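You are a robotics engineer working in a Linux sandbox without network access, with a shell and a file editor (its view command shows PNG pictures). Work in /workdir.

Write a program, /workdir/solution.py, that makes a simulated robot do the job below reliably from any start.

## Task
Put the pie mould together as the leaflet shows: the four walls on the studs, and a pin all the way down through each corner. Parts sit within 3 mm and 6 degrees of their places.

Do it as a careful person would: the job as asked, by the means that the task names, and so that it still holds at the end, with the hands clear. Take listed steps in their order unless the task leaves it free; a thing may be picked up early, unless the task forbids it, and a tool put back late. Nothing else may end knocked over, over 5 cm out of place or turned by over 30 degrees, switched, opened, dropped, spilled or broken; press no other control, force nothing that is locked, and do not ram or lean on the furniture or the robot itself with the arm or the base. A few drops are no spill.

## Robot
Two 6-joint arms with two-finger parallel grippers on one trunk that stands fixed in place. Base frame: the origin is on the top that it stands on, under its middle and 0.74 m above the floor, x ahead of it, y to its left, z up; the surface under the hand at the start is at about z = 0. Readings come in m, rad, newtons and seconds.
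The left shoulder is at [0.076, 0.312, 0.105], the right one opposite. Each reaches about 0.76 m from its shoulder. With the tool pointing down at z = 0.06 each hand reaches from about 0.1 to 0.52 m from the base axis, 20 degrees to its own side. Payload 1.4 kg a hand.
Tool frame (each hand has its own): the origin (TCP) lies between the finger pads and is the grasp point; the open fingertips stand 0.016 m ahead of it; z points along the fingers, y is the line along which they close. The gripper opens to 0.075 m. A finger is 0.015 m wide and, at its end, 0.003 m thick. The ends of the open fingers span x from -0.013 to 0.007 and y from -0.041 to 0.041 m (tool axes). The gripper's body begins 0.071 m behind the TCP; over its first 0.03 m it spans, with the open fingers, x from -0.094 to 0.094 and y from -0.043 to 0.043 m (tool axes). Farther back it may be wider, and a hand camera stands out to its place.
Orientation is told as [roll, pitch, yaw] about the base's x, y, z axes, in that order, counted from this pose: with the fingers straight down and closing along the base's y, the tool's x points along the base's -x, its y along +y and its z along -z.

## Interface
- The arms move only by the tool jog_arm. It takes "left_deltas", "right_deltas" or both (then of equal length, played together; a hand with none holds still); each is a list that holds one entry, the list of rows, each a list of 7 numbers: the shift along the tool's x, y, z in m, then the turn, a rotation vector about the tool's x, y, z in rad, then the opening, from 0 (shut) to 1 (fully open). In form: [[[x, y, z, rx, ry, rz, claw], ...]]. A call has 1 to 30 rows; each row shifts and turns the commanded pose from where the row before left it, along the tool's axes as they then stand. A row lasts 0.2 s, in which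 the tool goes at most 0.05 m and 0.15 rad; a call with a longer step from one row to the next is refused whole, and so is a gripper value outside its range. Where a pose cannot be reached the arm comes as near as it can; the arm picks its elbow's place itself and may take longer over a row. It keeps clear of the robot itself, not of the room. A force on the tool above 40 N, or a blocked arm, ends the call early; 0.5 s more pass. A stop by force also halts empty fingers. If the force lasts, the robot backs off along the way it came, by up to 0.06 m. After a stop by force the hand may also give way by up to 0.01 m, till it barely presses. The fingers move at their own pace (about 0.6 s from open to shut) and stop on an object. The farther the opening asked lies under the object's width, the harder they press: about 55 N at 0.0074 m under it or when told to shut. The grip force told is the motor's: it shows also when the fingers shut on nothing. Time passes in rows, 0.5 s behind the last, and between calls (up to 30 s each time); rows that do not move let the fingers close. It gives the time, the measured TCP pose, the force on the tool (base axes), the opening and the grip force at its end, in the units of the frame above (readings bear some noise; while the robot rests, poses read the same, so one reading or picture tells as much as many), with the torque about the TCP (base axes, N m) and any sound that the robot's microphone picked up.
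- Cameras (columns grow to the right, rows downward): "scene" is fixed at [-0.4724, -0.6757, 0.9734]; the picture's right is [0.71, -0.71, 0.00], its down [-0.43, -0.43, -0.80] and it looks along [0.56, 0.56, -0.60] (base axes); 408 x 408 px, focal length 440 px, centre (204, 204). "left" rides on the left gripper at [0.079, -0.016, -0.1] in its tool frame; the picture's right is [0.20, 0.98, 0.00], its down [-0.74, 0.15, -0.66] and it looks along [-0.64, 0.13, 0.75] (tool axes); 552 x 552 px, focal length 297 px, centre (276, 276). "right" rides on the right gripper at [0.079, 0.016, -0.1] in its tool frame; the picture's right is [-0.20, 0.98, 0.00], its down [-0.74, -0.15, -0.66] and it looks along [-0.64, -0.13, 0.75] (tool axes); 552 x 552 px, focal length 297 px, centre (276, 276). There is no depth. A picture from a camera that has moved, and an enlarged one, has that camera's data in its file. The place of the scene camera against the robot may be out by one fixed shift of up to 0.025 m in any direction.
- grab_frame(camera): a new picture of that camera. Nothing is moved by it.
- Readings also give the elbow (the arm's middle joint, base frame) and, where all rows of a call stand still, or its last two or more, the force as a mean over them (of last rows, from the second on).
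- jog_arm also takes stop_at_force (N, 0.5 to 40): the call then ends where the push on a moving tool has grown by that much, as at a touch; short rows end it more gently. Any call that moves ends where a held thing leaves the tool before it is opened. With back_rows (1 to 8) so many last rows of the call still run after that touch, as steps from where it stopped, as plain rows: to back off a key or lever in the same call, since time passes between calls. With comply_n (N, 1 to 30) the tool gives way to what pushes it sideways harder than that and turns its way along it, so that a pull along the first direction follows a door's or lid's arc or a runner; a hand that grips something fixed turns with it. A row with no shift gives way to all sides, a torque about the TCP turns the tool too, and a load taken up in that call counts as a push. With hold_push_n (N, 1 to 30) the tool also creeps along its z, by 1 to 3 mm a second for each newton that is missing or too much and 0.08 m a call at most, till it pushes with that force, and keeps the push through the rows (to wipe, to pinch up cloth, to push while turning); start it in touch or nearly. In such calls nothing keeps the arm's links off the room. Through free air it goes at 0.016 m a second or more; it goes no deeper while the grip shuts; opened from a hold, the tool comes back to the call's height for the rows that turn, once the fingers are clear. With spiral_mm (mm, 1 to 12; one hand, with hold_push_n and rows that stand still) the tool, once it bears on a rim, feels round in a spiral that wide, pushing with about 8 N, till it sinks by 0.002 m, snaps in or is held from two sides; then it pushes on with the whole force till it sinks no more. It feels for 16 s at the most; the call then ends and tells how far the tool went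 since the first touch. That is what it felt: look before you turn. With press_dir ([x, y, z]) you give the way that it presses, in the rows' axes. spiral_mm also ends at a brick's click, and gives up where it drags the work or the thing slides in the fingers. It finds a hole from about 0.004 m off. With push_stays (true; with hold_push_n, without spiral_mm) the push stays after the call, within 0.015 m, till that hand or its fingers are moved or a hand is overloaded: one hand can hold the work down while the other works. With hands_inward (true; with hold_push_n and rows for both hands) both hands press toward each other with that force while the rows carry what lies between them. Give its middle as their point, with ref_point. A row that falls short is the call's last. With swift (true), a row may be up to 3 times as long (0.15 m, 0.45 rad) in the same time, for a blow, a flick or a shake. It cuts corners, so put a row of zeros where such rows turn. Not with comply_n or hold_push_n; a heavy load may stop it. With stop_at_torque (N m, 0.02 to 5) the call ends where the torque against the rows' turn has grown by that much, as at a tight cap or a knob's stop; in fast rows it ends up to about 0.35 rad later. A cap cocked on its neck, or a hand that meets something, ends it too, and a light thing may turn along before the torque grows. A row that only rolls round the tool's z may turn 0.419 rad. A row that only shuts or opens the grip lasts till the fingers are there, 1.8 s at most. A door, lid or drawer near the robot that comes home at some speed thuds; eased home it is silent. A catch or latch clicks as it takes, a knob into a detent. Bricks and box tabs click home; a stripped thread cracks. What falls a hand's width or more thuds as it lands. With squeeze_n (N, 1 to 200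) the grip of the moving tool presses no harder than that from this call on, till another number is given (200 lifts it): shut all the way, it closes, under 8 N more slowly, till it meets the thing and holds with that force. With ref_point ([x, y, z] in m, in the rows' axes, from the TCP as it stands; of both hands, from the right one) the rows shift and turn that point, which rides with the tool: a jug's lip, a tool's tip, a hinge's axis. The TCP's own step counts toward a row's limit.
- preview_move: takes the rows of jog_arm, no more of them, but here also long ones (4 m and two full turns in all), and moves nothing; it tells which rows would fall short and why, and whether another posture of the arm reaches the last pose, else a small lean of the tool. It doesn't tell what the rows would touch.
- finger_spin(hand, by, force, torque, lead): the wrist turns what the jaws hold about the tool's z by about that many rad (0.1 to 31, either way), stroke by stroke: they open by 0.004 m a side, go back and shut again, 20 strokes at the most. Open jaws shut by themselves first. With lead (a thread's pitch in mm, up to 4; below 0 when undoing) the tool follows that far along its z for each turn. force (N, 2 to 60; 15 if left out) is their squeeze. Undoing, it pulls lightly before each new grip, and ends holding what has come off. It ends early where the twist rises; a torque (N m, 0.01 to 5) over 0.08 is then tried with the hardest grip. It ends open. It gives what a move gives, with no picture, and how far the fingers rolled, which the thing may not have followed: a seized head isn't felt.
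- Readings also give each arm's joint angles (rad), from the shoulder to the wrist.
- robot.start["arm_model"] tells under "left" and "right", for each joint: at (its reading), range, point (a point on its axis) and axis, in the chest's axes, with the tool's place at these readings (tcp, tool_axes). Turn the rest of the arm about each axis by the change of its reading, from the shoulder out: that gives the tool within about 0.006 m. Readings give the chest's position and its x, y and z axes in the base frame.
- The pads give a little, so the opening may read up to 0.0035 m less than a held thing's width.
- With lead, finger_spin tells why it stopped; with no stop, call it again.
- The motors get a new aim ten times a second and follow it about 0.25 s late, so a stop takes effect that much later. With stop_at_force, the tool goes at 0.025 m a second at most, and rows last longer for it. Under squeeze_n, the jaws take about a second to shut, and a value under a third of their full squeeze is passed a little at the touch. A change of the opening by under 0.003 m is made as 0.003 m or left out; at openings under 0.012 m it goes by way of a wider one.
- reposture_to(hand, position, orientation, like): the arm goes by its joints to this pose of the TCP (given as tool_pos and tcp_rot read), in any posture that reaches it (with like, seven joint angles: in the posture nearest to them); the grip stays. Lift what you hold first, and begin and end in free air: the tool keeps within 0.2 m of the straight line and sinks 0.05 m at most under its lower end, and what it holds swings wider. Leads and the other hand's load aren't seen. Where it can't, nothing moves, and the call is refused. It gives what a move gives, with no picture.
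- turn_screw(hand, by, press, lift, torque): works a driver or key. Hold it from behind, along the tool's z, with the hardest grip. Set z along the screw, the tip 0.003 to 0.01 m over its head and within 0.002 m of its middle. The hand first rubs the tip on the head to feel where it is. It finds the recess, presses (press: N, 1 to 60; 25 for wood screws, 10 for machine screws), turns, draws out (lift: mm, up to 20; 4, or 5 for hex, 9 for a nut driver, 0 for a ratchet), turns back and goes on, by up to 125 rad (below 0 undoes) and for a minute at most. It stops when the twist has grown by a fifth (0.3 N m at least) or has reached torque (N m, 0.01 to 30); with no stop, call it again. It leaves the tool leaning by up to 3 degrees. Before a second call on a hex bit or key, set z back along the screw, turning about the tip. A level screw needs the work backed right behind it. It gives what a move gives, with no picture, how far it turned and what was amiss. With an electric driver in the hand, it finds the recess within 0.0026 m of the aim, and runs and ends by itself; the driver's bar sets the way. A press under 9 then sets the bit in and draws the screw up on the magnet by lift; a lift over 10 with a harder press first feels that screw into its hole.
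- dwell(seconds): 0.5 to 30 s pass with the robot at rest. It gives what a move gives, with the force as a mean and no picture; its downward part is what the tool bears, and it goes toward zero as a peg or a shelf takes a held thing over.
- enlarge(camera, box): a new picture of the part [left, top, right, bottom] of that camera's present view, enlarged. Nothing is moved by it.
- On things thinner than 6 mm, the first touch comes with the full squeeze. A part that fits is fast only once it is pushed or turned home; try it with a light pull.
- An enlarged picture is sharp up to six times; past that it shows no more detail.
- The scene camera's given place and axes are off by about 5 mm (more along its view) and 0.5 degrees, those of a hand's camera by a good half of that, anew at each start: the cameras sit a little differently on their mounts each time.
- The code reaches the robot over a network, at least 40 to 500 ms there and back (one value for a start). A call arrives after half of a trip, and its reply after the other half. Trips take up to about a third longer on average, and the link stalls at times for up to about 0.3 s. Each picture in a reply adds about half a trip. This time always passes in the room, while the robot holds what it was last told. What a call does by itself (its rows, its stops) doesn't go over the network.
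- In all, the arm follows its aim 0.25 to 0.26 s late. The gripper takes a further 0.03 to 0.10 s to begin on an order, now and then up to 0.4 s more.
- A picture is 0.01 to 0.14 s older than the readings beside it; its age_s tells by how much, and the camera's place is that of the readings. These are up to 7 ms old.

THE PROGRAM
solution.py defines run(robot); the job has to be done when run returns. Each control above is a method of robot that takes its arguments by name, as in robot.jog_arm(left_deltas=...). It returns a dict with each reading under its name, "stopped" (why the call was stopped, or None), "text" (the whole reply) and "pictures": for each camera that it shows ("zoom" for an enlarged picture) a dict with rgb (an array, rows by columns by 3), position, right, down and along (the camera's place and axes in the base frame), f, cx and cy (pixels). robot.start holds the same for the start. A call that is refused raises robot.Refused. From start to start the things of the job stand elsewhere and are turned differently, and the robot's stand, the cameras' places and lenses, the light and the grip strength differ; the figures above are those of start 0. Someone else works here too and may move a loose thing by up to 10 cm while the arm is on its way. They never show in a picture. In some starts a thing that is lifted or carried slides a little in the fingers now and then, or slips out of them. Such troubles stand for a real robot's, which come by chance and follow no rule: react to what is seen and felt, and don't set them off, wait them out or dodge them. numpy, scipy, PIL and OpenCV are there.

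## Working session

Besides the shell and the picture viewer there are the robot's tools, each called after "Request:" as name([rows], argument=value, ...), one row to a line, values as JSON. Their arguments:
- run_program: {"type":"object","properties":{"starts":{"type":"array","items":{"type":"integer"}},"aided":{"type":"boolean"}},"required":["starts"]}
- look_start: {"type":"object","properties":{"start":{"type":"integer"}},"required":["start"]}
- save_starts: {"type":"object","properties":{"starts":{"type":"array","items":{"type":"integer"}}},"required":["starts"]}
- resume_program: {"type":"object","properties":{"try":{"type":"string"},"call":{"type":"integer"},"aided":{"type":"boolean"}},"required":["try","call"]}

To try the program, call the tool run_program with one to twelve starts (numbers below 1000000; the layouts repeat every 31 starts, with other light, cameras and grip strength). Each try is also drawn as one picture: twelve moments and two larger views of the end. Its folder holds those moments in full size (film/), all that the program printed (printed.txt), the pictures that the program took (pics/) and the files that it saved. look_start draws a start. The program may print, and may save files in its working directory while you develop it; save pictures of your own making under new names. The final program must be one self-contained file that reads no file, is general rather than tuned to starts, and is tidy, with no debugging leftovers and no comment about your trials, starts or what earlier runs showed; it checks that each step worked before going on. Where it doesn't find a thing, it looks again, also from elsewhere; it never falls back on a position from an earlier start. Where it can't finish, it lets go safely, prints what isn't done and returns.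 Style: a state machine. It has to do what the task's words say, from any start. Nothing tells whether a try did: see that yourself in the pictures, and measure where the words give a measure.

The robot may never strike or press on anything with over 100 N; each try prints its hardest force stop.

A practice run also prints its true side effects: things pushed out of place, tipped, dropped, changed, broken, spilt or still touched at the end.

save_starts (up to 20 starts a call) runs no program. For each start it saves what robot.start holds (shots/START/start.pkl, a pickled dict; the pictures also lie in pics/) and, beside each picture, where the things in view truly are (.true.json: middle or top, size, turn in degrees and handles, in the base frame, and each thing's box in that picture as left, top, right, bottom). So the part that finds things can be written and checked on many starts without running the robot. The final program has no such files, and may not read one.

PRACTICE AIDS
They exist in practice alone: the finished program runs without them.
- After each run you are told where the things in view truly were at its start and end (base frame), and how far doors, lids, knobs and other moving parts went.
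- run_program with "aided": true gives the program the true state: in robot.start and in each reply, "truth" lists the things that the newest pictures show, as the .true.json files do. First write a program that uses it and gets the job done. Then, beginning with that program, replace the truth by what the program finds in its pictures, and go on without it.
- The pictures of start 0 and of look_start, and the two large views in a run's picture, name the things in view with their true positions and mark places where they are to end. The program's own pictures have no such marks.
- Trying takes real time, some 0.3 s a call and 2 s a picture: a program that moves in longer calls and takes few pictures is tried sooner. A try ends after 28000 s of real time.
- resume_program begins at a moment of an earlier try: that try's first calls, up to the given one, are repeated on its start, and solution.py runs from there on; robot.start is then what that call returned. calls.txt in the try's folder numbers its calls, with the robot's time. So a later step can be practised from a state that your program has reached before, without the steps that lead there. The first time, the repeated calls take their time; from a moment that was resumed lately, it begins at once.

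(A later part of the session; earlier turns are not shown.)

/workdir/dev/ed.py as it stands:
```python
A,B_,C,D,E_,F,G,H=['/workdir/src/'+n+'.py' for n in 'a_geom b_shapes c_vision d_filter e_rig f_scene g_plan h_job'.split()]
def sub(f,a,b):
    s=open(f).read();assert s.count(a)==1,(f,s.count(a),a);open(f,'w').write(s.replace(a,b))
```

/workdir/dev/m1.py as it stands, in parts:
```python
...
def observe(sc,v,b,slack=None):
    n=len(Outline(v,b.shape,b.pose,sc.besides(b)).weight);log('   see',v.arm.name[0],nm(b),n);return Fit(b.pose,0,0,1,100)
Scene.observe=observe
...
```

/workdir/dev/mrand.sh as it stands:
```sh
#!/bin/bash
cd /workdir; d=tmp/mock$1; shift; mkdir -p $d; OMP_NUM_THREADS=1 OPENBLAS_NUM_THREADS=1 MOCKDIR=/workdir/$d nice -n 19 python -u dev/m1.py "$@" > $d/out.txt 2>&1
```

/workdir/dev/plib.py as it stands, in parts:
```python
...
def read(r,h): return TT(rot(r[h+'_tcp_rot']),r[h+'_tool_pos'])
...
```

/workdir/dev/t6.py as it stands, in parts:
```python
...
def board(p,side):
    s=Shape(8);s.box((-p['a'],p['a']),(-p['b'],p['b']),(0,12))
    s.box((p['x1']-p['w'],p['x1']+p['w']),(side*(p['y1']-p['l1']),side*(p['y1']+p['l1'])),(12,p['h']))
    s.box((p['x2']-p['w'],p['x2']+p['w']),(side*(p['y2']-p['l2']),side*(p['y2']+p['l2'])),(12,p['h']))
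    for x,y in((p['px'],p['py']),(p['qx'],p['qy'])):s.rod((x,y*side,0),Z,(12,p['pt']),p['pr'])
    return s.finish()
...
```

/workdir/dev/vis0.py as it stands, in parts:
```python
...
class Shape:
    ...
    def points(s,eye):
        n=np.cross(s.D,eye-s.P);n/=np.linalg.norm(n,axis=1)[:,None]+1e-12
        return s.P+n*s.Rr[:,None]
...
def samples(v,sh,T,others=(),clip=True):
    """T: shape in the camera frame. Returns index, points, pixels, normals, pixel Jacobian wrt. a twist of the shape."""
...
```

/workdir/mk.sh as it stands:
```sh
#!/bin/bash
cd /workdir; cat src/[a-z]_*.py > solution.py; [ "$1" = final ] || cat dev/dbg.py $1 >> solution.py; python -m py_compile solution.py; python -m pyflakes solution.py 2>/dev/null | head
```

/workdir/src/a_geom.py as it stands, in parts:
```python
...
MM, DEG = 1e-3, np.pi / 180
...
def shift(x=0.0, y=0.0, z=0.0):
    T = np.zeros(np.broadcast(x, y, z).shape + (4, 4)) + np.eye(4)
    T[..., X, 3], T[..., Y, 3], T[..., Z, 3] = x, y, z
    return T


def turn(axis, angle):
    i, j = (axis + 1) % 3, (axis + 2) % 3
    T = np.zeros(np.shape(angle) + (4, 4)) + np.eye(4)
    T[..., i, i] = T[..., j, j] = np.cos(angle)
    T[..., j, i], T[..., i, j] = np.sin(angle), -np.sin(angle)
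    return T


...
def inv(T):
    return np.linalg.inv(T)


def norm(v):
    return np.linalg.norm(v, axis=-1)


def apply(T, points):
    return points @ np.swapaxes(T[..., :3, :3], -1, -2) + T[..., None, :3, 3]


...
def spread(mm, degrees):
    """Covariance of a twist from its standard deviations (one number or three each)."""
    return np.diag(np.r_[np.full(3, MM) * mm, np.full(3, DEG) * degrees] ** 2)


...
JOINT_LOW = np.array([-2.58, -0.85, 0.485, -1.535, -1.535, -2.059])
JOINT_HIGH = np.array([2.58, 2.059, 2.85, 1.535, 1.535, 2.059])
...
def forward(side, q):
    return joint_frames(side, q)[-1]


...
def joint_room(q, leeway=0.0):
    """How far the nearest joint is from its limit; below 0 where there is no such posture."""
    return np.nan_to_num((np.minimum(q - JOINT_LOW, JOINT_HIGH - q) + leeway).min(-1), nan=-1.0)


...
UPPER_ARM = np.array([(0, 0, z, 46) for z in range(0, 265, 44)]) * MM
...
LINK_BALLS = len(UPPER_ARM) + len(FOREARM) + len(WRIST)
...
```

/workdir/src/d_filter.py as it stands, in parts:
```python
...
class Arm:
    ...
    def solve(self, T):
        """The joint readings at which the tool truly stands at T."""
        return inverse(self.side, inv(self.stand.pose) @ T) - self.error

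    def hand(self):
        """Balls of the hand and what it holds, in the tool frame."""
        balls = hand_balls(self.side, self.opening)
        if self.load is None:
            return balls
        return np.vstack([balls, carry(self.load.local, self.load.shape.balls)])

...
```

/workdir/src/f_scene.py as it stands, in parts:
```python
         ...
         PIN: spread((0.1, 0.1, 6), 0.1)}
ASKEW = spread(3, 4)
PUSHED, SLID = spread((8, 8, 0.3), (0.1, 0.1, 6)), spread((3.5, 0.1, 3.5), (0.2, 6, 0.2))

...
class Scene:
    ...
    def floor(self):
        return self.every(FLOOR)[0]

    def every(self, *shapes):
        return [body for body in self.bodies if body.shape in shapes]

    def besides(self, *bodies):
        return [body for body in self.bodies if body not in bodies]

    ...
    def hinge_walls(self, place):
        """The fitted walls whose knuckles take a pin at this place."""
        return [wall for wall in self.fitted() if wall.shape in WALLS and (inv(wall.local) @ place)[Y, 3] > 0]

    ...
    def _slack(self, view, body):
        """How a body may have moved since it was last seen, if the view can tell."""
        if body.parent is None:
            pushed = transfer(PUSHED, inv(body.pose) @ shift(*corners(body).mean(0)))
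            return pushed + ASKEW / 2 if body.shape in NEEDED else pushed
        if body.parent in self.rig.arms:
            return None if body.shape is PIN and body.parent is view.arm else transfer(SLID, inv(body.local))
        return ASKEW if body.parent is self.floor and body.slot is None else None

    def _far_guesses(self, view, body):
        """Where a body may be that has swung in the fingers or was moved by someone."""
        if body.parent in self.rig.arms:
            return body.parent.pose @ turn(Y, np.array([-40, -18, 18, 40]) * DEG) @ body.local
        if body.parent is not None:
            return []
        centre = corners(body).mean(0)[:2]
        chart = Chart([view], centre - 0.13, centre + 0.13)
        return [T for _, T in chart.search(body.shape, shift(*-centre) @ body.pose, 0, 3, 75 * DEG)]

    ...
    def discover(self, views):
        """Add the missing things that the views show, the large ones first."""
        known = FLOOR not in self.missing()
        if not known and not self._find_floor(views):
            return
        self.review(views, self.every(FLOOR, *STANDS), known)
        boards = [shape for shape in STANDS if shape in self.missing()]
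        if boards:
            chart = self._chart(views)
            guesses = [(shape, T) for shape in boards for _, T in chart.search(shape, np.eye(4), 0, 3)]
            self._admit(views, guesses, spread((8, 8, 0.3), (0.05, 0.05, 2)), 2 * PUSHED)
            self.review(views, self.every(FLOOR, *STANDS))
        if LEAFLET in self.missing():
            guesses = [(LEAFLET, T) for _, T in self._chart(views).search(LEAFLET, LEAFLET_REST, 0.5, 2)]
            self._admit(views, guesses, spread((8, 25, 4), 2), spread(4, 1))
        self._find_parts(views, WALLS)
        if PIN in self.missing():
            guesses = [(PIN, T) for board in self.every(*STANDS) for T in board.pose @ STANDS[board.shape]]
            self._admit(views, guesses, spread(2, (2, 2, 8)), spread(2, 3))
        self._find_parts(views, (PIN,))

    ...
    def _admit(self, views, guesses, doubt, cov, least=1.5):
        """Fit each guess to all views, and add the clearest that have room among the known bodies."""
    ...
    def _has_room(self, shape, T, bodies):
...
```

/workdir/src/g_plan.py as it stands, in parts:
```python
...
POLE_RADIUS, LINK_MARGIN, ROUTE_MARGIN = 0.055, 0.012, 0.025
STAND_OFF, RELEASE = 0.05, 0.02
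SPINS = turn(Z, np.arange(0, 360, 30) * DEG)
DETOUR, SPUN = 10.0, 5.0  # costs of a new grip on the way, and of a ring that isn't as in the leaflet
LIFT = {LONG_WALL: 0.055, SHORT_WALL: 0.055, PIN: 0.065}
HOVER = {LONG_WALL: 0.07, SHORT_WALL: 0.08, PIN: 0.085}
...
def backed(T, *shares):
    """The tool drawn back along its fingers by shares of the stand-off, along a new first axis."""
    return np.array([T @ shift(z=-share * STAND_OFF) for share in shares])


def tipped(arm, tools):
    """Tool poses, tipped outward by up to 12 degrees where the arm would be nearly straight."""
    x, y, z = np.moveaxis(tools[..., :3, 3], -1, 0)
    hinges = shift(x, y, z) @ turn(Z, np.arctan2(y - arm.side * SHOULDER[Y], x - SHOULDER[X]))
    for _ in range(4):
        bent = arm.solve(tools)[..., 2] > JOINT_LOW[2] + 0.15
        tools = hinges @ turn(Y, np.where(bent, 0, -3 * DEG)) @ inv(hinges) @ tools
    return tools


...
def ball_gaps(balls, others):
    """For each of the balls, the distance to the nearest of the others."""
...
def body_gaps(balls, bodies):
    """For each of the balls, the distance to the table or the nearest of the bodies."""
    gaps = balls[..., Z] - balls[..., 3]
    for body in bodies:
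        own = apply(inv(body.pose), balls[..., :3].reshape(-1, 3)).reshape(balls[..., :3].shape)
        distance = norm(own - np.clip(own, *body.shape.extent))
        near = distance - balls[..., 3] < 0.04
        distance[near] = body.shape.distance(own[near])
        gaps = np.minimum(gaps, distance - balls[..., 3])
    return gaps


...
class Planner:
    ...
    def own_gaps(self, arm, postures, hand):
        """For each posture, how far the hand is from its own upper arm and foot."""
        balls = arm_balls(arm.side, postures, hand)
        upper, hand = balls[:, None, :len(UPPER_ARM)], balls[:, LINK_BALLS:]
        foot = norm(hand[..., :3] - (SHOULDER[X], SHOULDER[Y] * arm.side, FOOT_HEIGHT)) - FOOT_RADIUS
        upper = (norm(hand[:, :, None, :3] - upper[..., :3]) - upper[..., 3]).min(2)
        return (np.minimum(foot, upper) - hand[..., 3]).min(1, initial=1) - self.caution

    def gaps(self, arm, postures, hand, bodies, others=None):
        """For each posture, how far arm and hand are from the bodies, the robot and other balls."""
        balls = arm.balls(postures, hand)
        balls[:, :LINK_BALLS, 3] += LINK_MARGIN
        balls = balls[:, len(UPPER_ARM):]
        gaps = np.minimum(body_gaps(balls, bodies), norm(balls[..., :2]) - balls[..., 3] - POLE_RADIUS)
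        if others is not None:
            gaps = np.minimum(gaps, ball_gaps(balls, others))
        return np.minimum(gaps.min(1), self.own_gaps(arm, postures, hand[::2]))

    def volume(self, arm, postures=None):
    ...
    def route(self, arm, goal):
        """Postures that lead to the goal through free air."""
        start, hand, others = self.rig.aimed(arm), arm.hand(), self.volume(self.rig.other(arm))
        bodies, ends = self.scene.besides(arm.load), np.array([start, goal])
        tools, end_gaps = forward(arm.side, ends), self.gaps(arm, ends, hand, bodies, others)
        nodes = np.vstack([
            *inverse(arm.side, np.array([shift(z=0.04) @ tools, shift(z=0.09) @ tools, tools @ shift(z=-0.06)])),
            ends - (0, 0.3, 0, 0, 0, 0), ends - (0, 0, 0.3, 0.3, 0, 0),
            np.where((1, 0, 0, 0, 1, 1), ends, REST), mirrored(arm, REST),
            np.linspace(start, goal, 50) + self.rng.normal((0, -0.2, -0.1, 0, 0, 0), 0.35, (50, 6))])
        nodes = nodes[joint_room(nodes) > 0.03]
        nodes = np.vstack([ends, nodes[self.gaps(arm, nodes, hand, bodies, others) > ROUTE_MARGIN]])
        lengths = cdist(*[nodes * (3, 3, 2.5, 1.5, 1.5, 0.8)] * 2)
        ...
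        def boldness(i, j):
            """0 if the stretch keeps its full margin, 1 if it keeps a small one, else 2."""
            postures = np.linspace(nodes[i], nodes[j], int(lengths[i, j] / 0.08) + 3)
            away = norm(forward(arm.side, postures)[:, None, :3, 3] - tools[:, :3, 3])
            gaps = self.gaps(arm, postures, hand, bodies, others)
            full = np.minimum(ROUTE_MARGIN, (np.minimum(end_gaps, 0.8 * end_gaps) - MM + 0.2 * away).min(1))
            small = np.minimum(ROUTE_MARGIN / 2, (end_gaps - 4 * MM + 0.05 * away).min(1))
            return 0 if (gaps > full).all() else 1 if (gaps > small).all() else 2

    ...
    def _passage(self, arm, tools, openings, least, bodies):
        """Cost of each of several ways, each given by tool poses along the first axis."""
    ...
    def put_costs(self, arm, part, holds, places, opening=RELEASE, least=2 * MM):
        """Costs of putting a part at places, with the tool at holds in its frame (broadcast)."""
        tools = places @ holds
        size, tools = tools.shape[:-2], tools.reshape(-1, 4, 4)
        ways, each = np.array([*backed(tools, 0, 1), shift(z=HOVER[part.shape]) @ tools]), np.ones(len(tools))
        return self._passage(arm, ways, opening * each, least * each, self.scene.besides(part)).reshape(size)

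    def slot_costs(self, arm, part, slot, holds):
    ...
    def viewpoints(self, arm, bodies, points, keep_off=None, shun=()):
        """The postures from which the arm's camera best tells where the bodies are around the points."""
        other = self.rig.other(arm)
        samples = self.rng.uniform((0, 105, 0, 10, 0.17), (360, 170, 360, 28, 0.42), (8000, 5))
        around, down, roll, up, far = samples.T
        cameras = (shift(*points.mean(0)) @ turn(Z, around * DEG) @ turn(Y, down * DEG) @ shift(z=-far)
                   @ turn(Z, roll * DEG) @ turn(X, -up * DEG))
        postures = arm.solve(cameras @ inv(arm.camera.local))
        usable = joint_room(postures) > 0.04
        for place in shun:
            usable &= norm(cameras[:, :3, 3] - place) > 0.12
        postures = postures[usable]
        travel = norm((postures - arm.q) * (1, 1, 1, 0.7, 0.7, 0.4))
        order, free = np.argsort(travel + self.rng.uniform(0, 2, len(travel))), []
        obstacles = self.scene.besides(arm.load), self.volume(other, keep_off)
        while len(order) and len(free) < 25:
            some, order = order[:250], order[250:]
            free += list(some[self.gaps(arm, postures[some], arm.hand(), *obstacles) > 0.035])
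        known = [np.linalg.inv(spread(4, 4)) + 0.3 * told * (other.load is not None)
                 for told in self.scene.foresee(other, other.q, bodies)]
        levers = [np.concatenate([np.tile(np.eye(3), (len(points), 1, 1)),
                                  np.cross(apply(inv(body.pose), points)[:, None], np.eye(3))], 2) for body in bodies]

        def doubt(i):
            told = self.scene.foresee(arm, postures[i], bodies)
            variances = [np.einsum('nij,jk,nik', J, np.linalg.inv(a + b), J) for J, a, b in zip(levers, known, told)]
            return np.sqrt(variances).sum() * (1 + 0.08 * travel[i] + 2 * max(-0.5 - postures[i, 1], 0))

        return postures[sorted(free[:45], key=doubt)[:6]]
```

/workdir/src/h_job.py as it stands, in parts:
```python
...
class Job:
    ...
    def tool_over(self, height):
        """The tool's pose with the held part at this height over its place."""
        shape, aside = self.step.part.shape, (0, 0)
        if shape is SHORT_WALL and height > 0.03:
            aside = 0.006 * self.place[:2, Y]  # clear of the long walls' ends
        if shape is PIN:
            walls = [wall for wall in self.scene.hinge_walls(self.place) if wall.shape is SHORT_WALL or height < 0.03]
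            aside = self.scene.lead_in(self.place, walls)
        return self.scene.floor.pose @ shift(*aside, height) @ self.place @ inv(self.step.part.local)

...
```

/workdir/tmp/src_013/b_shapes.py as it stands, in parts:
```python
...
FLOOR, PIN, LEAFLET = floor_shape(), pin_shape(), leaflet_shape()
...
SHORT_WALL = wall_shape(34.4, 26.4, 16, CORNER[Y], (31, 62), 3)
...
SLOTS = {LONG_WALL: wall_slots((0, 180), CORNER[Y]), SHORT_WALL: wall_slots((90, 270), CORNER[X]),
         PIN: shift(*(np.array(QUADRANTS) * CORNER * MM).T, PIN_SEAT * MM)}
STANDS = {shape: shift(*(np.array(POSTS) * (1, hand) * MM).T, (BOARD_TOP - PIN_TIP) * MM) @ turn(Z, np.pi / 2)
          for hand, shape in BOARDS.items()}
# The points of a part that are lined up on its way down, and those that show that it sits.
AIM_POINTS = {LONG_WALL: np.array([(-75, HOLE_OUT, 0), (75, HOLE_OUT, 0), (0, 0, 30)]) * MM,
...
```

```bash
cd /workdir; cp -r src tmp/src_020; cat > tmp/e1.py <<'EOF'
exec(open('/workdir/dev/ed.py').read())
sub(G,'''    """Tool poses, tipped outward by up to 12 degrees where the arm would be nearly straight."""''',
'''    """Tool poses, tipped outward by up to 12 degrees where elbow or wrist would be near their limits."""''')
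sub(G,'''        bent = arm.solve(tools)[..., 2] > JOINT_LOW[2] + 0.15
        tools = hinges @ turn(Y, np.where(bent, 0, -3 * DEG)) @ inv(hinges) @ tools''',
'''        q = arm.solve(tools)
        easy = (q[..., 2] > JOINT_LOW[2] + 0.15) & (q[..., 3] < JOINT_HIGH[3] - 0.04)
        tools = hinges @ turn(Y, np.where(easy, 0, -3 * DEG)) @ inv(hinges) @ tools''')
# per-obstacle clearances
sub(G,'''    """For each of the balls, the distance to the table or the nearest of the bodies."""
    gaps = balls[..., Z] - balls[..., 3]
    for body in bodies:
        own = apply(inv(body.pose), balls[..., :3].reshape(-1, 3)).reshape(balls[..., :3].shape)
        distance = norm(own - np.clip(own, *body.shape.extent))
        near = distance - balls[..., 3] < 0.04
        distance[near] = body.shape.distance(own[near])
        gaps = np.minimum(gaps, distance - balls[..., 3])
    return gaps
''','''    """For each set of balls, its distances to the table and to each of the bodies."""
    gaps = [balls[..., Z]]
    for body in bodies:
        own = apply(inv(body.pose), balls[..., :3].reshape(-1, 3)).reshape(balls[..., :3].shape)
        gaps.append(norm(own - np.clip(own, *body.shape.extent)))
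        near = gaps[-1] - balls[..., 3] < 0.04
        gaps[-1][near] = body.shape.distance(own[near])
    return np.stack([(gap - balls[..., 3]).min(-1) for gap in gaps], -1)
''')
sub(G,'''    def gaps(self, arm, postures, hand, bodies, others=None):
        """For each posture, how far arm and hand are from the bodies, the robot and other balls."""
        balls = arm.balls(postures, hand)
        balls[:, :LINK_BALLS, 3] += LINK_MARGIN
        balls = balls[:, len(UPPER_ARM):]
        gaps = np.minimum(body_gaps(balls, bodies), norm(balls[..., :2]) - balls[..., 3] - POLE_RADIUS)
        if others is not None:
            gaps = np.minimum(gaps, ball_gaps(balls, others))
        return np.minimum(gaps.min(1), self.own_gaps(arm, postures, hand[::2]))
''','''    def each_gap(self, arm, postures, hand, bodies, others=None):
        """For each posture, how far arm and hand are from each body, the robot and other balls."""
        balls = arm.balls(postures, hand)
        balls[:, :LINK_BALLS, 3] += LINK_MARGIN
        balls = balls[:, len(UPPER_ARM):]
        robot = norm(balls[..., :2]) - balls[..., 3] - POLE_RADIUS
        if others is not None:
            robot = np.minimum(robot, ball_gaps(balls, others))
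        return np.c_[body_gaps(balls, bodies), robot.min(1), self.own_gaps(arm, postures, hand[::2])]

    def gaps(self, arm, postures, *obstacles):
        return self.each_gap(arm, postures, *obstacles).min(1)
''')
sub(G,'''        tools, end_gaps = forward(arm.side, ends), self.gaps(arm, ends, hand, bodies, others)''',
'''        tools, end_gaps = forward(arm.side, ends), self.each_gap(arm, ends, hand, bodies, others)''')
sub(G,'''            away = norm(forward(arm.side, postures)[:, None, :3, 3] - tools[:, :3, 3])
            gaps = self.gaps(arm, postures, hand, bodies, others)
''','''            away = norm(forward(arm.side, postures)[:, None, :3, 3] - tools[:, :3, 3])[..., None]
            gaps = self.each_gap(arm, postures, hand, bodies, others)
''')
sub(G,'''        samples = self.rng.uniform((0, 105, 0, 10, 0.17), (360, 170, 360, 28, 0.42), (8000, 5))
        around, down, roll, up, far = samples.T
        cameras = (shift(*points.mean(0)) @ turn(Z, around * DEG) @ turn(Y, down * DEG) @ shift(z=-far)
                   @ turn(Z, roll * DEG) @ turn(X, -up * DEG))
        postures = arm.solve(cameras @ inv(arm.camera.local))
        usable = joint_room(postures) > 0.04
        for place in shun:
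            usable &= norm(cameras[:, :3, 3] - place) > 0.12
        postures = postures[usable]
        travel = norm((postures - arm.q) * (1, 1, 1, 0.7, 0.7, 0.4))
        order, free = np.argsort(travel + self.rng.uniform(0, 2, len(travel))), []
''','''        samples = self.rng.uniform((0, 105, 0, 10, 0.17, -1), (360, 170, 360, 28, 0.42, 1), (16000, 6))
        around, down, roll, up, far, askance = samples.T
        cameras = (shift(*points.mean(0)) @ turn(Z, around * DEG) @ turn(Y, down * DEG) @ shift(z=-far)
                   @ turn(Z, roll * DEG) @ turn(Y, 28 * askance ** 3 * DEG) @ turn(X, -up * DEG))
        postures = arm.solve(cameras @ inv(arm.camera.local))
        usable = joint_room(postures) > 0.04
        for place in shun:
            usable &= norm(cameras[:, :3, 3] - place) > 0.12
        postures = postures[usable]
        travel = norm((postures - arm.q) * (1, 1, 1, 0.7, 0.7, 0.4))
        order, free = np.argsort(travel + askance[usable] ** 4 + self.rng.uniform(0, 2, len(travel))), []
''')
sub(G,'''SPINS = turn(Z, np.arange(0, 360, 30) * DEG)
''','')
sub(B_,'''# The points of a part that are lined up''','''SPINS = turn(Z, np.arange(0, 360, 30) * DEG)
# The points of a part that are lined up''')
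# spun pins
sub(F,'''ASKEW = spread(3, 4)
''','''ASKEW, TWIRLED = spread(3, 4), spread(0.5, (0.5, 0.5, 20))
''')
sub(F,'''        return ASKEW if body.parent is self.floor and body.slot is None else None
''','''        if body.parent is self.floor:
            return ASKEW if body.slot is None else None
        return TWIRLED
''')
sub(F,'''        """Where a body may be that has swung in the fingers or was moved by someone."""''',
'''        """Where a body may be that has swung in the fingers, turned in its hole or been moved."""''')
sub(F,'''        if body.parent is not None:
            return []
        centre''','''        if body.parent is not None:
            return body.pose @ turn(Z, np.array([-45, 45, 90]) * DEG) if body.shape is PIN else []
        centre''')
sub(F,'''            guesses = [(PIN, T) for board in self.every(*STANDS) for T in board.pose @ STANDS[board.shape]]
            self._admit(views, guesses, spread(2, (2, 2, 8)), spread(2, 3))
''','''            holes = [T for board in self.every(*STANDS) for T in board.pose @ STANDS[board.shape]]
            holes += [self.floor.pose @ T for T in SLOTS[PIN] if len(self.hinge_walls(T)) == 2]
            spins = SPINS[:6] if known else SPINS[:1]
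            guesses = [(PIN, T) for hole in holes for T in hole @ spins if self._has_room(PIN, T, self.bodies)]
            self._admit(views, guesses, spread(2, (2, 2, 8)), spread(2, 3))
''')
EOF
python tmp/e1.py; grep -n "body_gaps" src/*.py dev/*.py | cut -c1-200
```

```text
src/g_plan.py:125:def body_gaps(balls, bodies):
src/g_plan.py:189:        return np.c_[body_gaps(balls, bodies), robot.min(1), self.own_gaps(arm, postures, hand[::2])]
src/g_plan.py:343:        gaps = body_gaps(carry(drops @ arm.pose, arm.hand()), self.scene.besides(arm.load)).min(1)
src/g_plan.py:364:        return places[body_gaps(carry(places, around), self.scene.besides(part)).min(1) > 2 * MM][:60]
dev/mock.py:36:        if body_gaps(carry(T,FLOOR.balls)+(0,0,.004,0),sc.besides(fl)).min()>.0039 and .2<T[0,3]<.41:fl.local=T;break
dev/mock.py:47:            if min(norm(bl[:,:2]-(.06,.3*side)).min()-.06,norm(bl[:,:2]).min()-.08)>0 and body_gaps(bl,sc.bodies).min()>.002 and body_gaps(bl+(0,0,.02,0),sc.every(*NEEDED)).min()>.012 a
```

```bash
cd /workdir; sed -i 's/return Fit(b.pose,0,0,1,100)/return Fit(b.pose,0,0,1,n)/' dev/m1.py; python dev/f8.py 020.50 35; sed -n 14,102p runs/020_start50/log.txt | cut -c1-170
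```

```text
[ 0.4744 -0.1885  0.0124 -0.2389  0.1496 -1.7436]
left feasible 0 [inf inf inf inf]
   room -1.00 up [-0.63   nan   nan   nan  0.44 -2.04] [-1. -1. -1. -1.] None cost inf
   room -1.00 up [-0.63   nan   nan   nan  0.44 -2.04] [-1. -1. -1. -1.] None cost inf
   room -1.00 up [-0.63   nan   nan   nan  0.44 -2.03] [-1. -1. -1. -1.] None cost inf
   room -1.00 up [-0.63   nan   nan   nan  0.44 -2.03] [-1. -1. -1. -1.] None cost inf
   room -1.00 up [-0.69   nan   nan   nan  0.2  -2.06] [-1. -1. -1. -1.] None cost inf
   room -1.00 up [-0.69   nan   nan   nan  0.2  -2.06] [-1. -1. -1. -1.] None cost inf
right feasible 72 [1.4 1.6 1.8 1.8]
   room 0.10 up [ 0.09  0.73  1.11  1.28 -0.74 -1.19] [0.25 0.1  0.1  0.11] [41. 42. 55. 73.] cost 3.2
   room 0.10 up [ 0.09  0.73  1.11  1.28 -0.74 -1.19] [0.25 0.1  0.1  0.11] [41. 43. 55. 73.] cost 2.4
   room 0.09 up [ 0.01  0.71  1.13  1.36 -0.74 -1.31] [0.17 0.1  0.09 0.12] [41. 45. 57. 75.] cost 2.5
   room 0.09 up [ 0.01  0.71  1.13  1.36 -0.74 -1.31] [0.17 0.1  0.09 0.12] [41. 43. 56. 74.] cost 3.3
   room 0.08 up [ 0.15  0.77  1.08  1.4  -0.26  1.91] [0.14 0.08 0.09 0.1 ] [38. 41. 56. 61.] cost 2.2
   room 0.08 up [ 0.15  0.77  1.08  1.4  -0.26  1.91] [0.14 0.08 0.09 0.1 ] [39. 41. 58. 62.] cost 3.0
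  31.2 FETCH long5 left slot 0 cost 0.8 grip[-4.1 0.4 52.5 0.0 165.0 0.0] 0.034
  31.2    route l 1 [ 0.25 -0.14  1.89  0.94  0.33  0.7 ]
  64.0    v14 l x1.4 long5 q0.66 n192 d[2.3 -0.1 0.1 0.9 -0.5 -0.2] 
  64.0   grasp left long5 grip[-4.1 0.4 52.5 0.0 165.0 0.0] 0.034 up
  64.0    route l 1 [0.13 0.3  1.5  1.29 0.28 1.29]
  67.3    v15 l x1.0 long5 q0.69 n183 d[0.2 -1.0 -0.4 -0.3 -0.2 0.1] 
  69.2    glide l miss [ 0.  -0.2 -1.7] 0.2deg F [-3. -0. -1.]
  71.5    glide l miss [-0.5  1.1  0.2] 0.2deg F [-1.  0. -1.]
  72.9    grip l 0 -> 0.0026 59.2
  75.2    glide l miss [-1.7  0.5 -5.4] 1.2deg F [-8. -1. -6.]
  75.2    v16 l x1.0 long5 q0.62 n58 d[2.0 2.5 -0.8 0.9 -1.6 -0.8] hold[-0.4 1.0 0.2 -0.6 -1.6 0.6]
  75.2 LINE_UP long5 left slot 0 cost 0.8 grip[-4.1 0.4 52.5 0.0 165.0 0.0] 0.034
  75.2    route l 2 [-0.79  0.17  1.61  1.23 -0.14 -0.99]
  80.8    v17 l x1.0 floor0 q0.86 n150 d[-0.0 -0.2 1.2 -0.2 -0.1 -0.1] 
  80.8    v17 l x1.0 long5 q0.64 n59 d[0.5 0.1 -0.5 0.0 -0.4 -0.2] hold[-0.3 1.0 0.4 -0.6 -1.8 0.7]
  83.3    glide l miss [-1.7  2.9 -4.3] 0.7deg F [-1.  1. -3.]
  84.5    glide l miss [-0.2  0.9 -0.5] 0.3deg F [ 0.  0. -1.]
  86.0    glide l miss [-1.6  1.9 -2.9] 0.5deg F [-1.  0. -3.]
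  87.2    glide l miss [ 0.7 -0.1 -0.9] 0.3deg F [-3.  3. -3.]
  88.5    glide l miss [-1.1  0.4 -1.7] 0.6deg F [-1. -0. -3.]
  89.7    glide l miss [ 0.  -1.  -1.2] 0.2deg F [-2.  3. -3.]
  89.7    route r 1 [ 0.38 -0.41  2.38  0.61 -0.81 -0.36]
  95.4    v18 r x3.0 floor0 q0.65 n228 d[-2.3 1.4 1.4 -0.1 0.1 0.3] 
  95.4    v18 r x3.0 long5 q0.66 n135 d[-2.6 0.0 1.2 0.1 2.1 -0.3] hold[-0.5 0.7 -0.6 -0.8 0.1 0.8]
  95.4    v19 l x1.0 floor0 q0.85 n149 d[-0.5 0.6 0.6 0.1 0.1 -0.1] 
  95.4    v19 l x1.0 long5 q0.66 n57 d[0.6 0.1 -0.2 0.0 -0.4 0.2] hold[-0.4 0.7 -0.8 -0.9 -0.3 0.7]
  98.1    glide l miss [-0.5 -0.4 -1.4] 0.3deg F [ 1. -1. -1.]
  99.4    glide l miss [ 0.1  0.  -0.2] 0.1deg F [ 2. -1. -2.]
  99.4    v20 r x3.0 floor0 q0.68 n223 d[0.0 -0.4 0.0 -0.1 0.0 0.0] 
  99.4    v20 r x3.0 long5 q0.64 n147 d[-0.7 -0.1 -0.4 -0.0 0.6 -0.2] hold[-0.2 0.7 -0.6 -0.9 0.3 0.7]
  99.4    v21 l x1.0 floor0 q0.85 n146 d[0.3 -0.0 0.3 0.0 -0.0 0.0] 
  99.4    v21 l x1.0 long5 q0.67 n57 d[0.6 0.2 -0.1 0.0 -0.4 0.2] hold[-0.5 0.7 -0.7 -0.9 -0.1 0.7]
  99.4 LOWER
 102.9    glide l miss [-0.7  0.4  3.8] 0.1deg F [ 0.  0. -1.]
 102.9    v22 r x3.0 floor0 q0.60 n199 d[0.2 0.0 -0.0 -0.0 0.0 -0.0] 
 102.9    v22 r x3.0 long5 q0.54 n112 d[-0.0 -0.0 0.3 -0.1 0.4 0.0] hold[-0.7 0.7 -0.8 -0.9 0.3 0.7]
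 102.9    v23 l x1.0 floor0 q0.85 n170 d[-0.6 -0.3 -0.0 0.1 -0.0 -0.0] 
 102.9    v23 l x1.0 long5 q0.56 n52 d[-1.8 0.2 1.4 0.0 1.5 -0.0] hold[-0.5 0.8 -2.2 -0.9 1.7 0.7]
 102.9    berth long5 None -2.6 1.0 2.3 -0.0 1.9 -0.1
 102.9 PRINT Setback in lower: the long wall does not sit on the studs.
 102.9 RECOVER
 107.2    glide l miss [-0.4  0.4  0.9] 0.2deg F [-2.  1. -2.]
 107.2    v24 l x1.0 long5 q0.71 n65 d[1.3 0.3 -0.8 -0.3 -2.2 -0.2] hold[0.4 0.3 -2.0 0.2 -0.1 0.0]
 107.2 LINE_UP long5 left slot 0 cost 0.8 grip[-4.1 0.4 52.5 0.0 165.0 0.0] 0.034
 107.2    route l 1 [-0.8   0.17  1.61  1.22 -0.18 -0.99]
 108.9    v25 l x1.0 floor0 q0.86 n159 d[0.1 0.1 0.2 -0.0 0.0 -0.0] 
 108.9    v25 l x1.0 long5 q0.69 n65 d[0.9 0.1 -0.6 -0.1 -0.5 -0.1] hold[0.3 0.4 -1.6 0.3 -0.4 0.0]
 111.2    glide l miss [-2.2  2.2 -4.8] 1.1deg F [-2.  2. -4.]
 112.5    glide l miss [-0.1 -0.9 -1.4] 0.3deg F [ 0.  0. -1.]
 113.9    glide l miss [-0.9  0.8 -0.2] 0.3deg F [ 0. -1. -2.]
 115.2    glide l miss [-0.8  0.2 -0.6] 0.3deg F [-4.  4. -4.]
 116.5    glide l miss [-0.4  0.3 -0.2] 0.2deg F [-0. -0. -2.]
 116.5    route r 1 [ 0.57 -0.38  2.37  0.5  -0.62  0.07]
 119.6    v26 r x2.7 floor0 q0.60 n267 d[-0.5 0.9 0.4 -0.1 0.0 0.0] 
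 119.6    v26 r x2.7 long5 q0.65 n160 d[-0.2 0.1 -0.6 0.4 0.8 -0.3] hold[0.2 0.3 -1.2 0.2 0.3 0.1]
 119.6    v27 l x1.0 floor0 q0.87 n146 d[0.3 0.3 -0.0 0.0 -0.0 -0.0] 
 119.6    v27 l x1.0 long5 q0.76 n64 d[0.1 -0.1 0.0 -0.1 -0.1 0.1] hold[0.1 0.3 -1.3 0.2 0.3 0.1]
 122.2    glide l miss [ 0.   0.6 -1.9] 0.2deg F [ 1. -2. -1.]
 123.5    glide l miss [ 0.8  0.8 -0.9] 0.1deg F [ 3. -5. -1.]
 124.7    glide l miss [-0.4 -0.2 -1.1] 0.1deg F [ 1. -1. -1.]
 126.0    glide l miss [-1.   0.1 -1. ] 0.3deg F [ 1. -0. -2.]
 126.0    v28 r x2.7 floor0 q0.61 n266 d[-0.0 0.1 -0.0 -0.2 -0.0 0.1] 
 126.0    v28 r x2.7 long5 q0.68 n161 d[0.3 0.5 0.0 0.2 0.1 0.1] hold[-0.2 0.3 -1.4 0.1 0.4 0.1]
 126.0    v29 l x1.0 floor0 q0.87 n145 d[0.2 0.0 0.2 -0.0 0.0 -0.1] 
 126.0    v29 l x1.0 long5 q0.77 n65 d[0.2 -0.0 0.0 -0.1 -0.0 0.1] hold[-0.4 0.3 -1.4 0.2 0.3 0.1]
 128.5    glide l miss [-0.4  0.6 -0.9] 0.4deg F [ 1.  0. -2.]
 129.8    glide l miss [-0.6 -0.2  0.2] 0.2deg F [-2.  1. -3.]
 131.0    glide l miss [ 0.3 -0.   0.4] 0.2deg F [-1.  1. -3.]
 131.0    v30 r x2.7 floor0 q0.60 n264 d[-0.0 -0.0 -0.0 -0.1 0.0 -0.0] 
 131.0    v30 r x2.7 long5 q0.65 n160 d[-0.2 0.2 0.2 0.2 0.0 -0.1] hold[-0.3 0.3 -1.6 0.1 0.3 0.1]
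 131.0    v31 l x1.0 floor0 q0.87 n146 d[-0.1 0.0 -0.1 0.0 0.1 -0.1] 
 131.0    v31 l x1.0 long5 q0.77 n65 d[0.2 -0.1 0.0 -0.1 -0.0 0.1] hold[-0.4 0.3 -1.6 0.1 0.3 0.1]
 131.0 LOWER
 134.8    glide l miss [0.7 0.  3.8] 0.2deg F [-0.  0. -3.]
 134.8    v32 r x2.6 floor0 q0.58 n243 d[-0.1 -0.3 0.1 -0.1 0.0 0.1] 
 134.8    v32 r x2.6 long5 q0.58 n128 d[-0.3 -0.1 -0.5 0.1 0.2 -0.0] hold[-0.2 0.3 -1.3 0.1 0.4 0.1]
 134.8    v33 l x1.0 floor0 q0.85 n170 d[0.2 0.2 0.0 0.1 -0.0 0.0] 
 134.8    v33 l x1.0 long5 q0.76 n65 d[0.2 0.1 0.1 -0.1 -0.1 0.1] hold[-0.3 0.3 -1.3 0.1 0.3 0.0]
 134.8    berth long5 0 0.7 -0.0 0.6 -0.0 -0.1 -0.1
 137.5    grip l 0.02 -> 0.0195 0.1
 139.8    glide l miss [ 2.1 -1.   5. ] 1.0deg F [ 0. -0. -0.]
 139.8 CHECK
 139.8    v34 r x1.8 floor0 q0.45 n316 d[0.5 -0.5 -0.1 0.4 0.1 -0.2] 
 139.8    sits v34 long5 True q0.60 n131 d[1.2 2.0 -0.0 1.6 -0.5 -0.4] spin 0
 139.8 FETCH long7 right slot 1 cost 6.9 grip[-28.7 0.4 55.1 166.3 0.0 -68.9] 0.034
 139.8    route l 1 [ 0.8  -0.5   1.85  1.45  0.    0.  ]
 145.1    route r 2 [ 0.21 -0.16  2.29  0.12 -0.1  -0.15]
 149.3    v35 r x1.0 long7 q0.80 n175 d[-0.6 0.6 1.5 -0.6 0.1 -0.2] 
 149.3 PRINT Setback in fetch: no hand can get at the long wall.
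```

```bash
cd /workdir; ./mk.sh; (dev/mrand.sh A 18 27 1039 1035 &) ; sleep 280; cat tmp/mockA/out.txt
```

```text
The pie mould is put together.
18 sim 447 cpu 65 pics 99
The pie mould is put together.
27 sim 432 cpu 66 pics 99
The pie mould is put together.
1039 sim 408 cpu 52 pics 95
Setback in line_up: the right arm cannot reach that far.
Setback in line_up: the right arm cannot reach that far.
Setback in line_up: the right arm cannot reach that far.
Setback in line_up: the right arm cannot reach that far.
```

```bash
cd /workdir; sleep 20; cat tmp/mockA/out.txt | tail -4; awk '/===== 1035/{f=1} f' tmp/mockA/log.txt | grep -B22 -m1 "PRINT" | cut -c1-160
```

```text
Setback in line_up: the right arm cannot reach that far.
Setback in line_up: the right arm cannot reach that far.
The pie mould is put together.
1035 sim 524 cpu 102 pics 110
 152.2    see l short9 247
 153.8    glide l miss [-0. -0. -0.] 0.0deg F [0 0 0]
 156.2    glide l miss [ 0.  0. -0.] 0.0deg F [0 0 0]
 157.4    grip l 0 -> 0.062200000000000005 0
 159.8    glide l miss [ 0.  0. -0.] 0.0deg F [0 0 0]
 159.8    see l short9 161
 159.8 HAND_OVER short9 left slot 1 cost 14.3 grip[7.0 -6.5 30.4 0.0 121.6 132.7] 0.075
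 159.8    route l 2 [-0.8  -0.52  2.31  0.95 -0.08  1.44]
 169.0    see l short9 161
 169.0    route r 1 [ 0.64  0.53  1.48  0.61 -1.14  0.48]
 173.0    see r short9 182
 173.0   grasp right short9 grip[-9.9 0.4 59.3 178.5 0.0 -23.5] 0.034 up
 173.0    route r 1 [ 0.7   1.01  0.73  1.18 -1.26  0.12]
 174.4    see r short9 187
 176.0    glide r miss [0. 0. 0.] 0.0deg F [0 0 0]
 178.4    glide r miss [-0. -0.  0.] 0.0deg F [0 0 0]
 179.6    grip r 0 -> 0.003 0
 180.8    grip l 0.0782 -> 0.075 0
 183.0    glide l miss [-0. -0. -0.] 0.0deg F [0 0 0]
 183.0    route l 1 [ 0.8  -0.5   1.85  1.45  0.    0.  ]
 188.2    see r short9 154
 188.2 LINE_UP short9 right slot 1 cost 14.3 grip[-9.9 0.4 59.3 178.5 0.0 -23.5] 0.034
 188.2 PRINT Setback in line_up: the right arm cannot reach that far.
```

```bash
cd /workdir; cat > tmp/e2.py <<'EOF'
exec(open('/workdir/dev/ed.py').read())
sub(G,'''        tools = places @ holds
        size, tools = tools.shape[:-2], tools.reshape(-1, 4, 4)
        ways, each = np.array([*backed(tools, 0, 1), shift(z=HOVER[part.shape]) @ tools]), np.ones(len(tools))
        return self._passage(arm, ways, opening * each, least * each, self.scene.besides(part)).reshape(size)
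''','''        over = shift(z=HOVER[part.shape]) @ places @ shift(y=SIDESTEP * (part.shape is SHORT_WALL))
        ways = np.array([*backed(places @ holds, 0, 1), over @ holds])
        each, bodies = np.ones(ways.shape[1:-2]), self.scene.besides(part)
        costs = self._passage(arm, ways.reshape(3, -1, 4, 4), opening * each.ravel(), least * each.ravel(), bodies)
        return costs.reshape(each.shape)
''')
sub(G,'''STAND_OFF, RELEASE = 0.05, 0.02
''','''STAND_OFF, RELEASE = 0.05, 0.02
SIDESTEP = 0.006  # a short wall comes down so far outside its place, to clear the long walls' ends
''')
sub(H,'''            aside = 0.006 * self.place[:2, Y]  # clear of the long walls' ends
''','''            aside = SIDESTEP * self.place[:2, Y]
''')
EOF
python tmp/e2.py; ./mk.sh; (dev/mrand.sh A 1035 1 6 7 11 12 15 16 17 20 21 22 24 25 26 29 30 &)
```

```text
(no output)
```

Request:
run_program(starts=[81,63,68,69], aided=true)

```text
start 81: the program ran to its end; ended at 819 s after 344 calls; force stops 0; side effects: none; picture: runs/021_start81/film.png
truly, at the start (base frame, m): mould floor middle [0.29, 0.023, 0.009], turned -172.0 degrees; long mould wall middle [0.422, 0.328, 0.043], turned 110.0 degrees; short mould wall middle [0.202, 0.168, 0.038], turned -90.0 degrees; mould pin middle [0.27, 0.361, 0.051], turned -90.0 degrees; mould pin middle [0.23, 0.411, 0.051], turned -90.0 degrees; long mould wall middle [0.48, -0.192, 0.039], turned 80.0 degrees; short mould wall middle [0.36, -0.178, 0.043], turned -124.0 degrees; dark mould parts board middle [0.326, -0.272, 0.021], turned -82.0 degrees; pale mould parts board middle [0.31, 0.325, 0.021], turned -90.0 degrees; mould leaflet middle [0.648, 0.339, 0.133], turned -88.0 degrees; press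 leaflet middle [0.135, -0.369, -0.179], turned 180.0 degrees
truly, at the end (base frame, m): mould floor middle [0.29, 0.023, 0.009], turned -172.0 degrees; long mould wall middle [0.284, 0.067, 0.037], turned -172.0 degrees; short mould wall middle [0.19, 0.008, 0.037], turned -82.0 degrees; mould pin middle [0.186, 0.052, 0.053], turned 98.0 degrees; mould pin middle [0.382, 0.079, 0.053], turned -172.0 degrees; long mould wall middle [0.296, -0.022, 0.037], turned 8.0 degrees; short mould wall middle [0.389, 0.037, 0.037], turned 98.0 degrees; mould pin middle [0.197, -0.034, 0.053], turned 8.0 degrees; mould pin middle [0.393, -0.006, 0.053], turned 8.0 degrees; pale mould parts board middle [0.31, 0.325, 0.021], turned -90.0 degrees; dark mould parts board middle [0.325, -0.273, 0.021], turned -82.0 degrees; press leaflet middle [0.135, -0.369, -0.179], turned 180.0 degrees
The pie mould is put together.

start 63: the program ran to its end; ended at 620 s after 324 calls; force stops 0; side effects: none; picture: runs/021_start63/film.png
truly, at the start (base frame, m): mould floor middle [0.264, 0.038, 0.009], turned -135.0 degrees; long mould wall middle [0.376, 0.323, 0.043], turned -89.0 degrees; short mould wall middle [0.441, 0.303, 0.043], turned 60.0 degrees; mould pin middle [0.285, 0.357, 0.051], turned -89.0 degrees; mould pin middle [0.244, 0.406, 0.051], turned -89.0 degrees; long mould wall middle [0.449, -0.221, 0.043], turned 176.0 degrees; short mould wall middle [0.457, -0.371, 0.043], turned 36.0 degrees; mould pin middle [0.289, -0.312, 0.051], turned -107.0 degrees; mould pin middle [0.237, -0.349, 0.051], turned -107.0 degrees; dark mould parts board middle [0.337, -0.291, 0.021], turned -106.0 degrees; pale mould parts board middle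 [0.326, 0.322, 0.021], turned -89.0 degrees; mould leaflet middle [0.646, 0.298, 0.133], turned -94.0 degrees
truly, at the end (base frame, m): mould floor middle [0.264, 0.038, 0.009], turned -135.0 degrees; long mould wall middle [0.295, 0.006, 0.037], turned 44.0 degrees; short mould wall middle [0.192, -0.032, 0.037], turned -45.0 degrees; mould pin middle [0.304, 0.137, 0.053], turned 135.0 degrees; mould pin middle [0.163, -0.001, 0.053], turned 45.0 degrees; long mould wall middle [0.232, 0.069, 0.037], turned -136.0 degrees; short mould wall middle [0.335, 0.108, 0.037], turned 135.0 degrees; mould pin middle [0.364, 0.076, 0.053], turned -135.0 degrees; mould pin middle [0.223, -0.062, 0.053], turned 45.0 degrees; pale mould parts board middle [0.326, 0.322, 0.021], turned -89.0 degrees; dark mould parts board middle [0.337, -0.291, 0.021], turned -107.0 degrees
The pie mould is put together.

start 68: the program ran to its end; ended at 663 s after 340 calls; force stops 0; side effects: none; picture: runs/021_start68/film.png
truly, at the start (base frame, m): mould floor middle [0.323, 0.16, 0.009], turned -1.0 degrees; long mould wall middle [0.287, 0.649, 0.04], turned 89.0 degrees; short mould wall middle [0.233, 0.429, 0.043], turned 137.0 degrees; mould pin middle [0.284, 0.511, 0.051], turned -92.0 degrees; mould pin middle [0.246, 0.563, 0.051], turned -92.0 degrees; long mould wall middle [0.247, -0.204, 0.043], turned 97.0 degrees; short mould wall middle [0.369, -0.193, 0.043], turned -3.0 degrees; pale mould parts board middle [0.322, 0.474, 0.021], turned -92.0 degrees; dark mould parts board middle [0.242, -0.123, 0.021], turned -90.0 degrees; mould leaflet middle [0.61, 0.482, 0.133], turned -89.0 degrees; press leaflet middle [0.135, -0.219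, -0.179], turned 180.0 degrees
truly, at the end (base frame, m): mould floor middle [0.323, 0.16, 0.009], turned -1.0 degrees; long mould wall middle [0.322, 0.115, 0.037], turned -1.0 degrees; short mould wall middle [0.422, 0.158, 0.037], turned 89.0 degrees; mould pin middle [0.225, 0.204, 0.053], turned 179.0 degrees; mould pin middle [0.223, 0.119, 0.053], turned 178.0 degrees; long mould wall middle [0.324, 0.204, 0.037], turned 179.0 degrees; short mould wall middle [0.222, 0.161, 0.037], turned -91.0 degrees; mould pin middle [0.422, 0.201, 0.053], turned 29.0 degrees; mould pin middle [0.421, 0.115, 0.053], turned -1.0 degrees; pale mould parts board middle [0.322, 0.474, 0.021], turned -92.0 degrees; dark mould parts board middle [0.241, -0.122, 0.021], turned -90.0 degrees
truly, parts that move: blue gift box right inner wall turns from 90 (shut) to 0 (open) degrees: 0 at the start, 0 to 0 on the way, 0 at the end; blue gift box right outer wall turns from 90 (shut) to 0 (open) degrees: -0 at the start, -0 to -0 on the way, -0 at the end; blue gift box right front ear turns from 90 (shut) to 0 (open) degrees: -0 at the start, -0 to -0 on the way, -0 at the end
The pie mould is put together.

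start 69: the program ran to its end; ended at 594 s after 303 calls; force stops 0; side effects: none; picture: runs/021_start69/film.png
truly, at the start (base frame, m): mould floor middle [0.313, 0.062, 0.009], turned -139.0 degrees; long mould wall middle [0.294, 0.495, 0.043], turned 102.0 degrees; short mould wall middle [0.266, 0.247, 0.043], turned 148.0 degrees; long mould wall middle [0.376, -0.207, 0.043], turned 85.0 degrees; short mould wall middle [0.247, -0.242, 0.043], turned 10.0 degrees; mould pin middle [0.337, -0.246, 0.051], turned -94.0 degrees; dark mould parts board middle [0.379, -0.214, 0.021], turned -94.0 degrees; pale mould parts board middle [0.3, 0.372, 0.021], turned -82.0 degrees; mould leaflet middle [0.605, 0.424, 0.133], turned -90.0 degrees; press leaflet middle [0.135, -0.319, -0.179], turned 180.0 degrees
truly, at the end (base frame, m): mould floor middle [0.313, 0.062, 0.009], turned -139.0 degrees; long mould wall middle [0.283, 0.096, 0.037], turned -139.0 degrees; short mould wall middle [0.389, 0.127, 0.037], turned 131.0 degrees; mould pin middle [0.359, 0.159, 0.053], turned -139.0 degrees; mould pin middle [0.416, 0.093, 0.053], turned -139.0 degrees; long mould wall middle [0.342, 0.028, 0.037], turned 41.0 degrees; short mould wall middle [0.237, -0.004, 0.037], turned -50.0 degrees; mould pin middle [0.266, -0.035, 0.053], turned -139.0 degrees; mould pin middle [0.211, 0.03, 0.053], turned -139.0 degrees; pale mould parts board middle [0.3, 0.372, 0.021], turned -82.0 degrees; dark mould parts board middle [0.379, -0.214, 0.021], turned -94.0 degrees; mould leaflet middle [0.605, 0.424, 0.133], turned -90.0 degrees; press leaflet middle [0.135, -0.319, -0.179], turned 180.0 degrees
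truly, parts that move: blue gift box right outer wall turns from 90 (shut) to 0 (open) degrees: -0 at the start, -0 to -0 on the way, -0 at the end; blue gift box right front ear turns from 90 (shut) to 0 (open) degrees: -0 at the start, -0 to -0 on the way, -0 at the end
The pie mould is put together.
```

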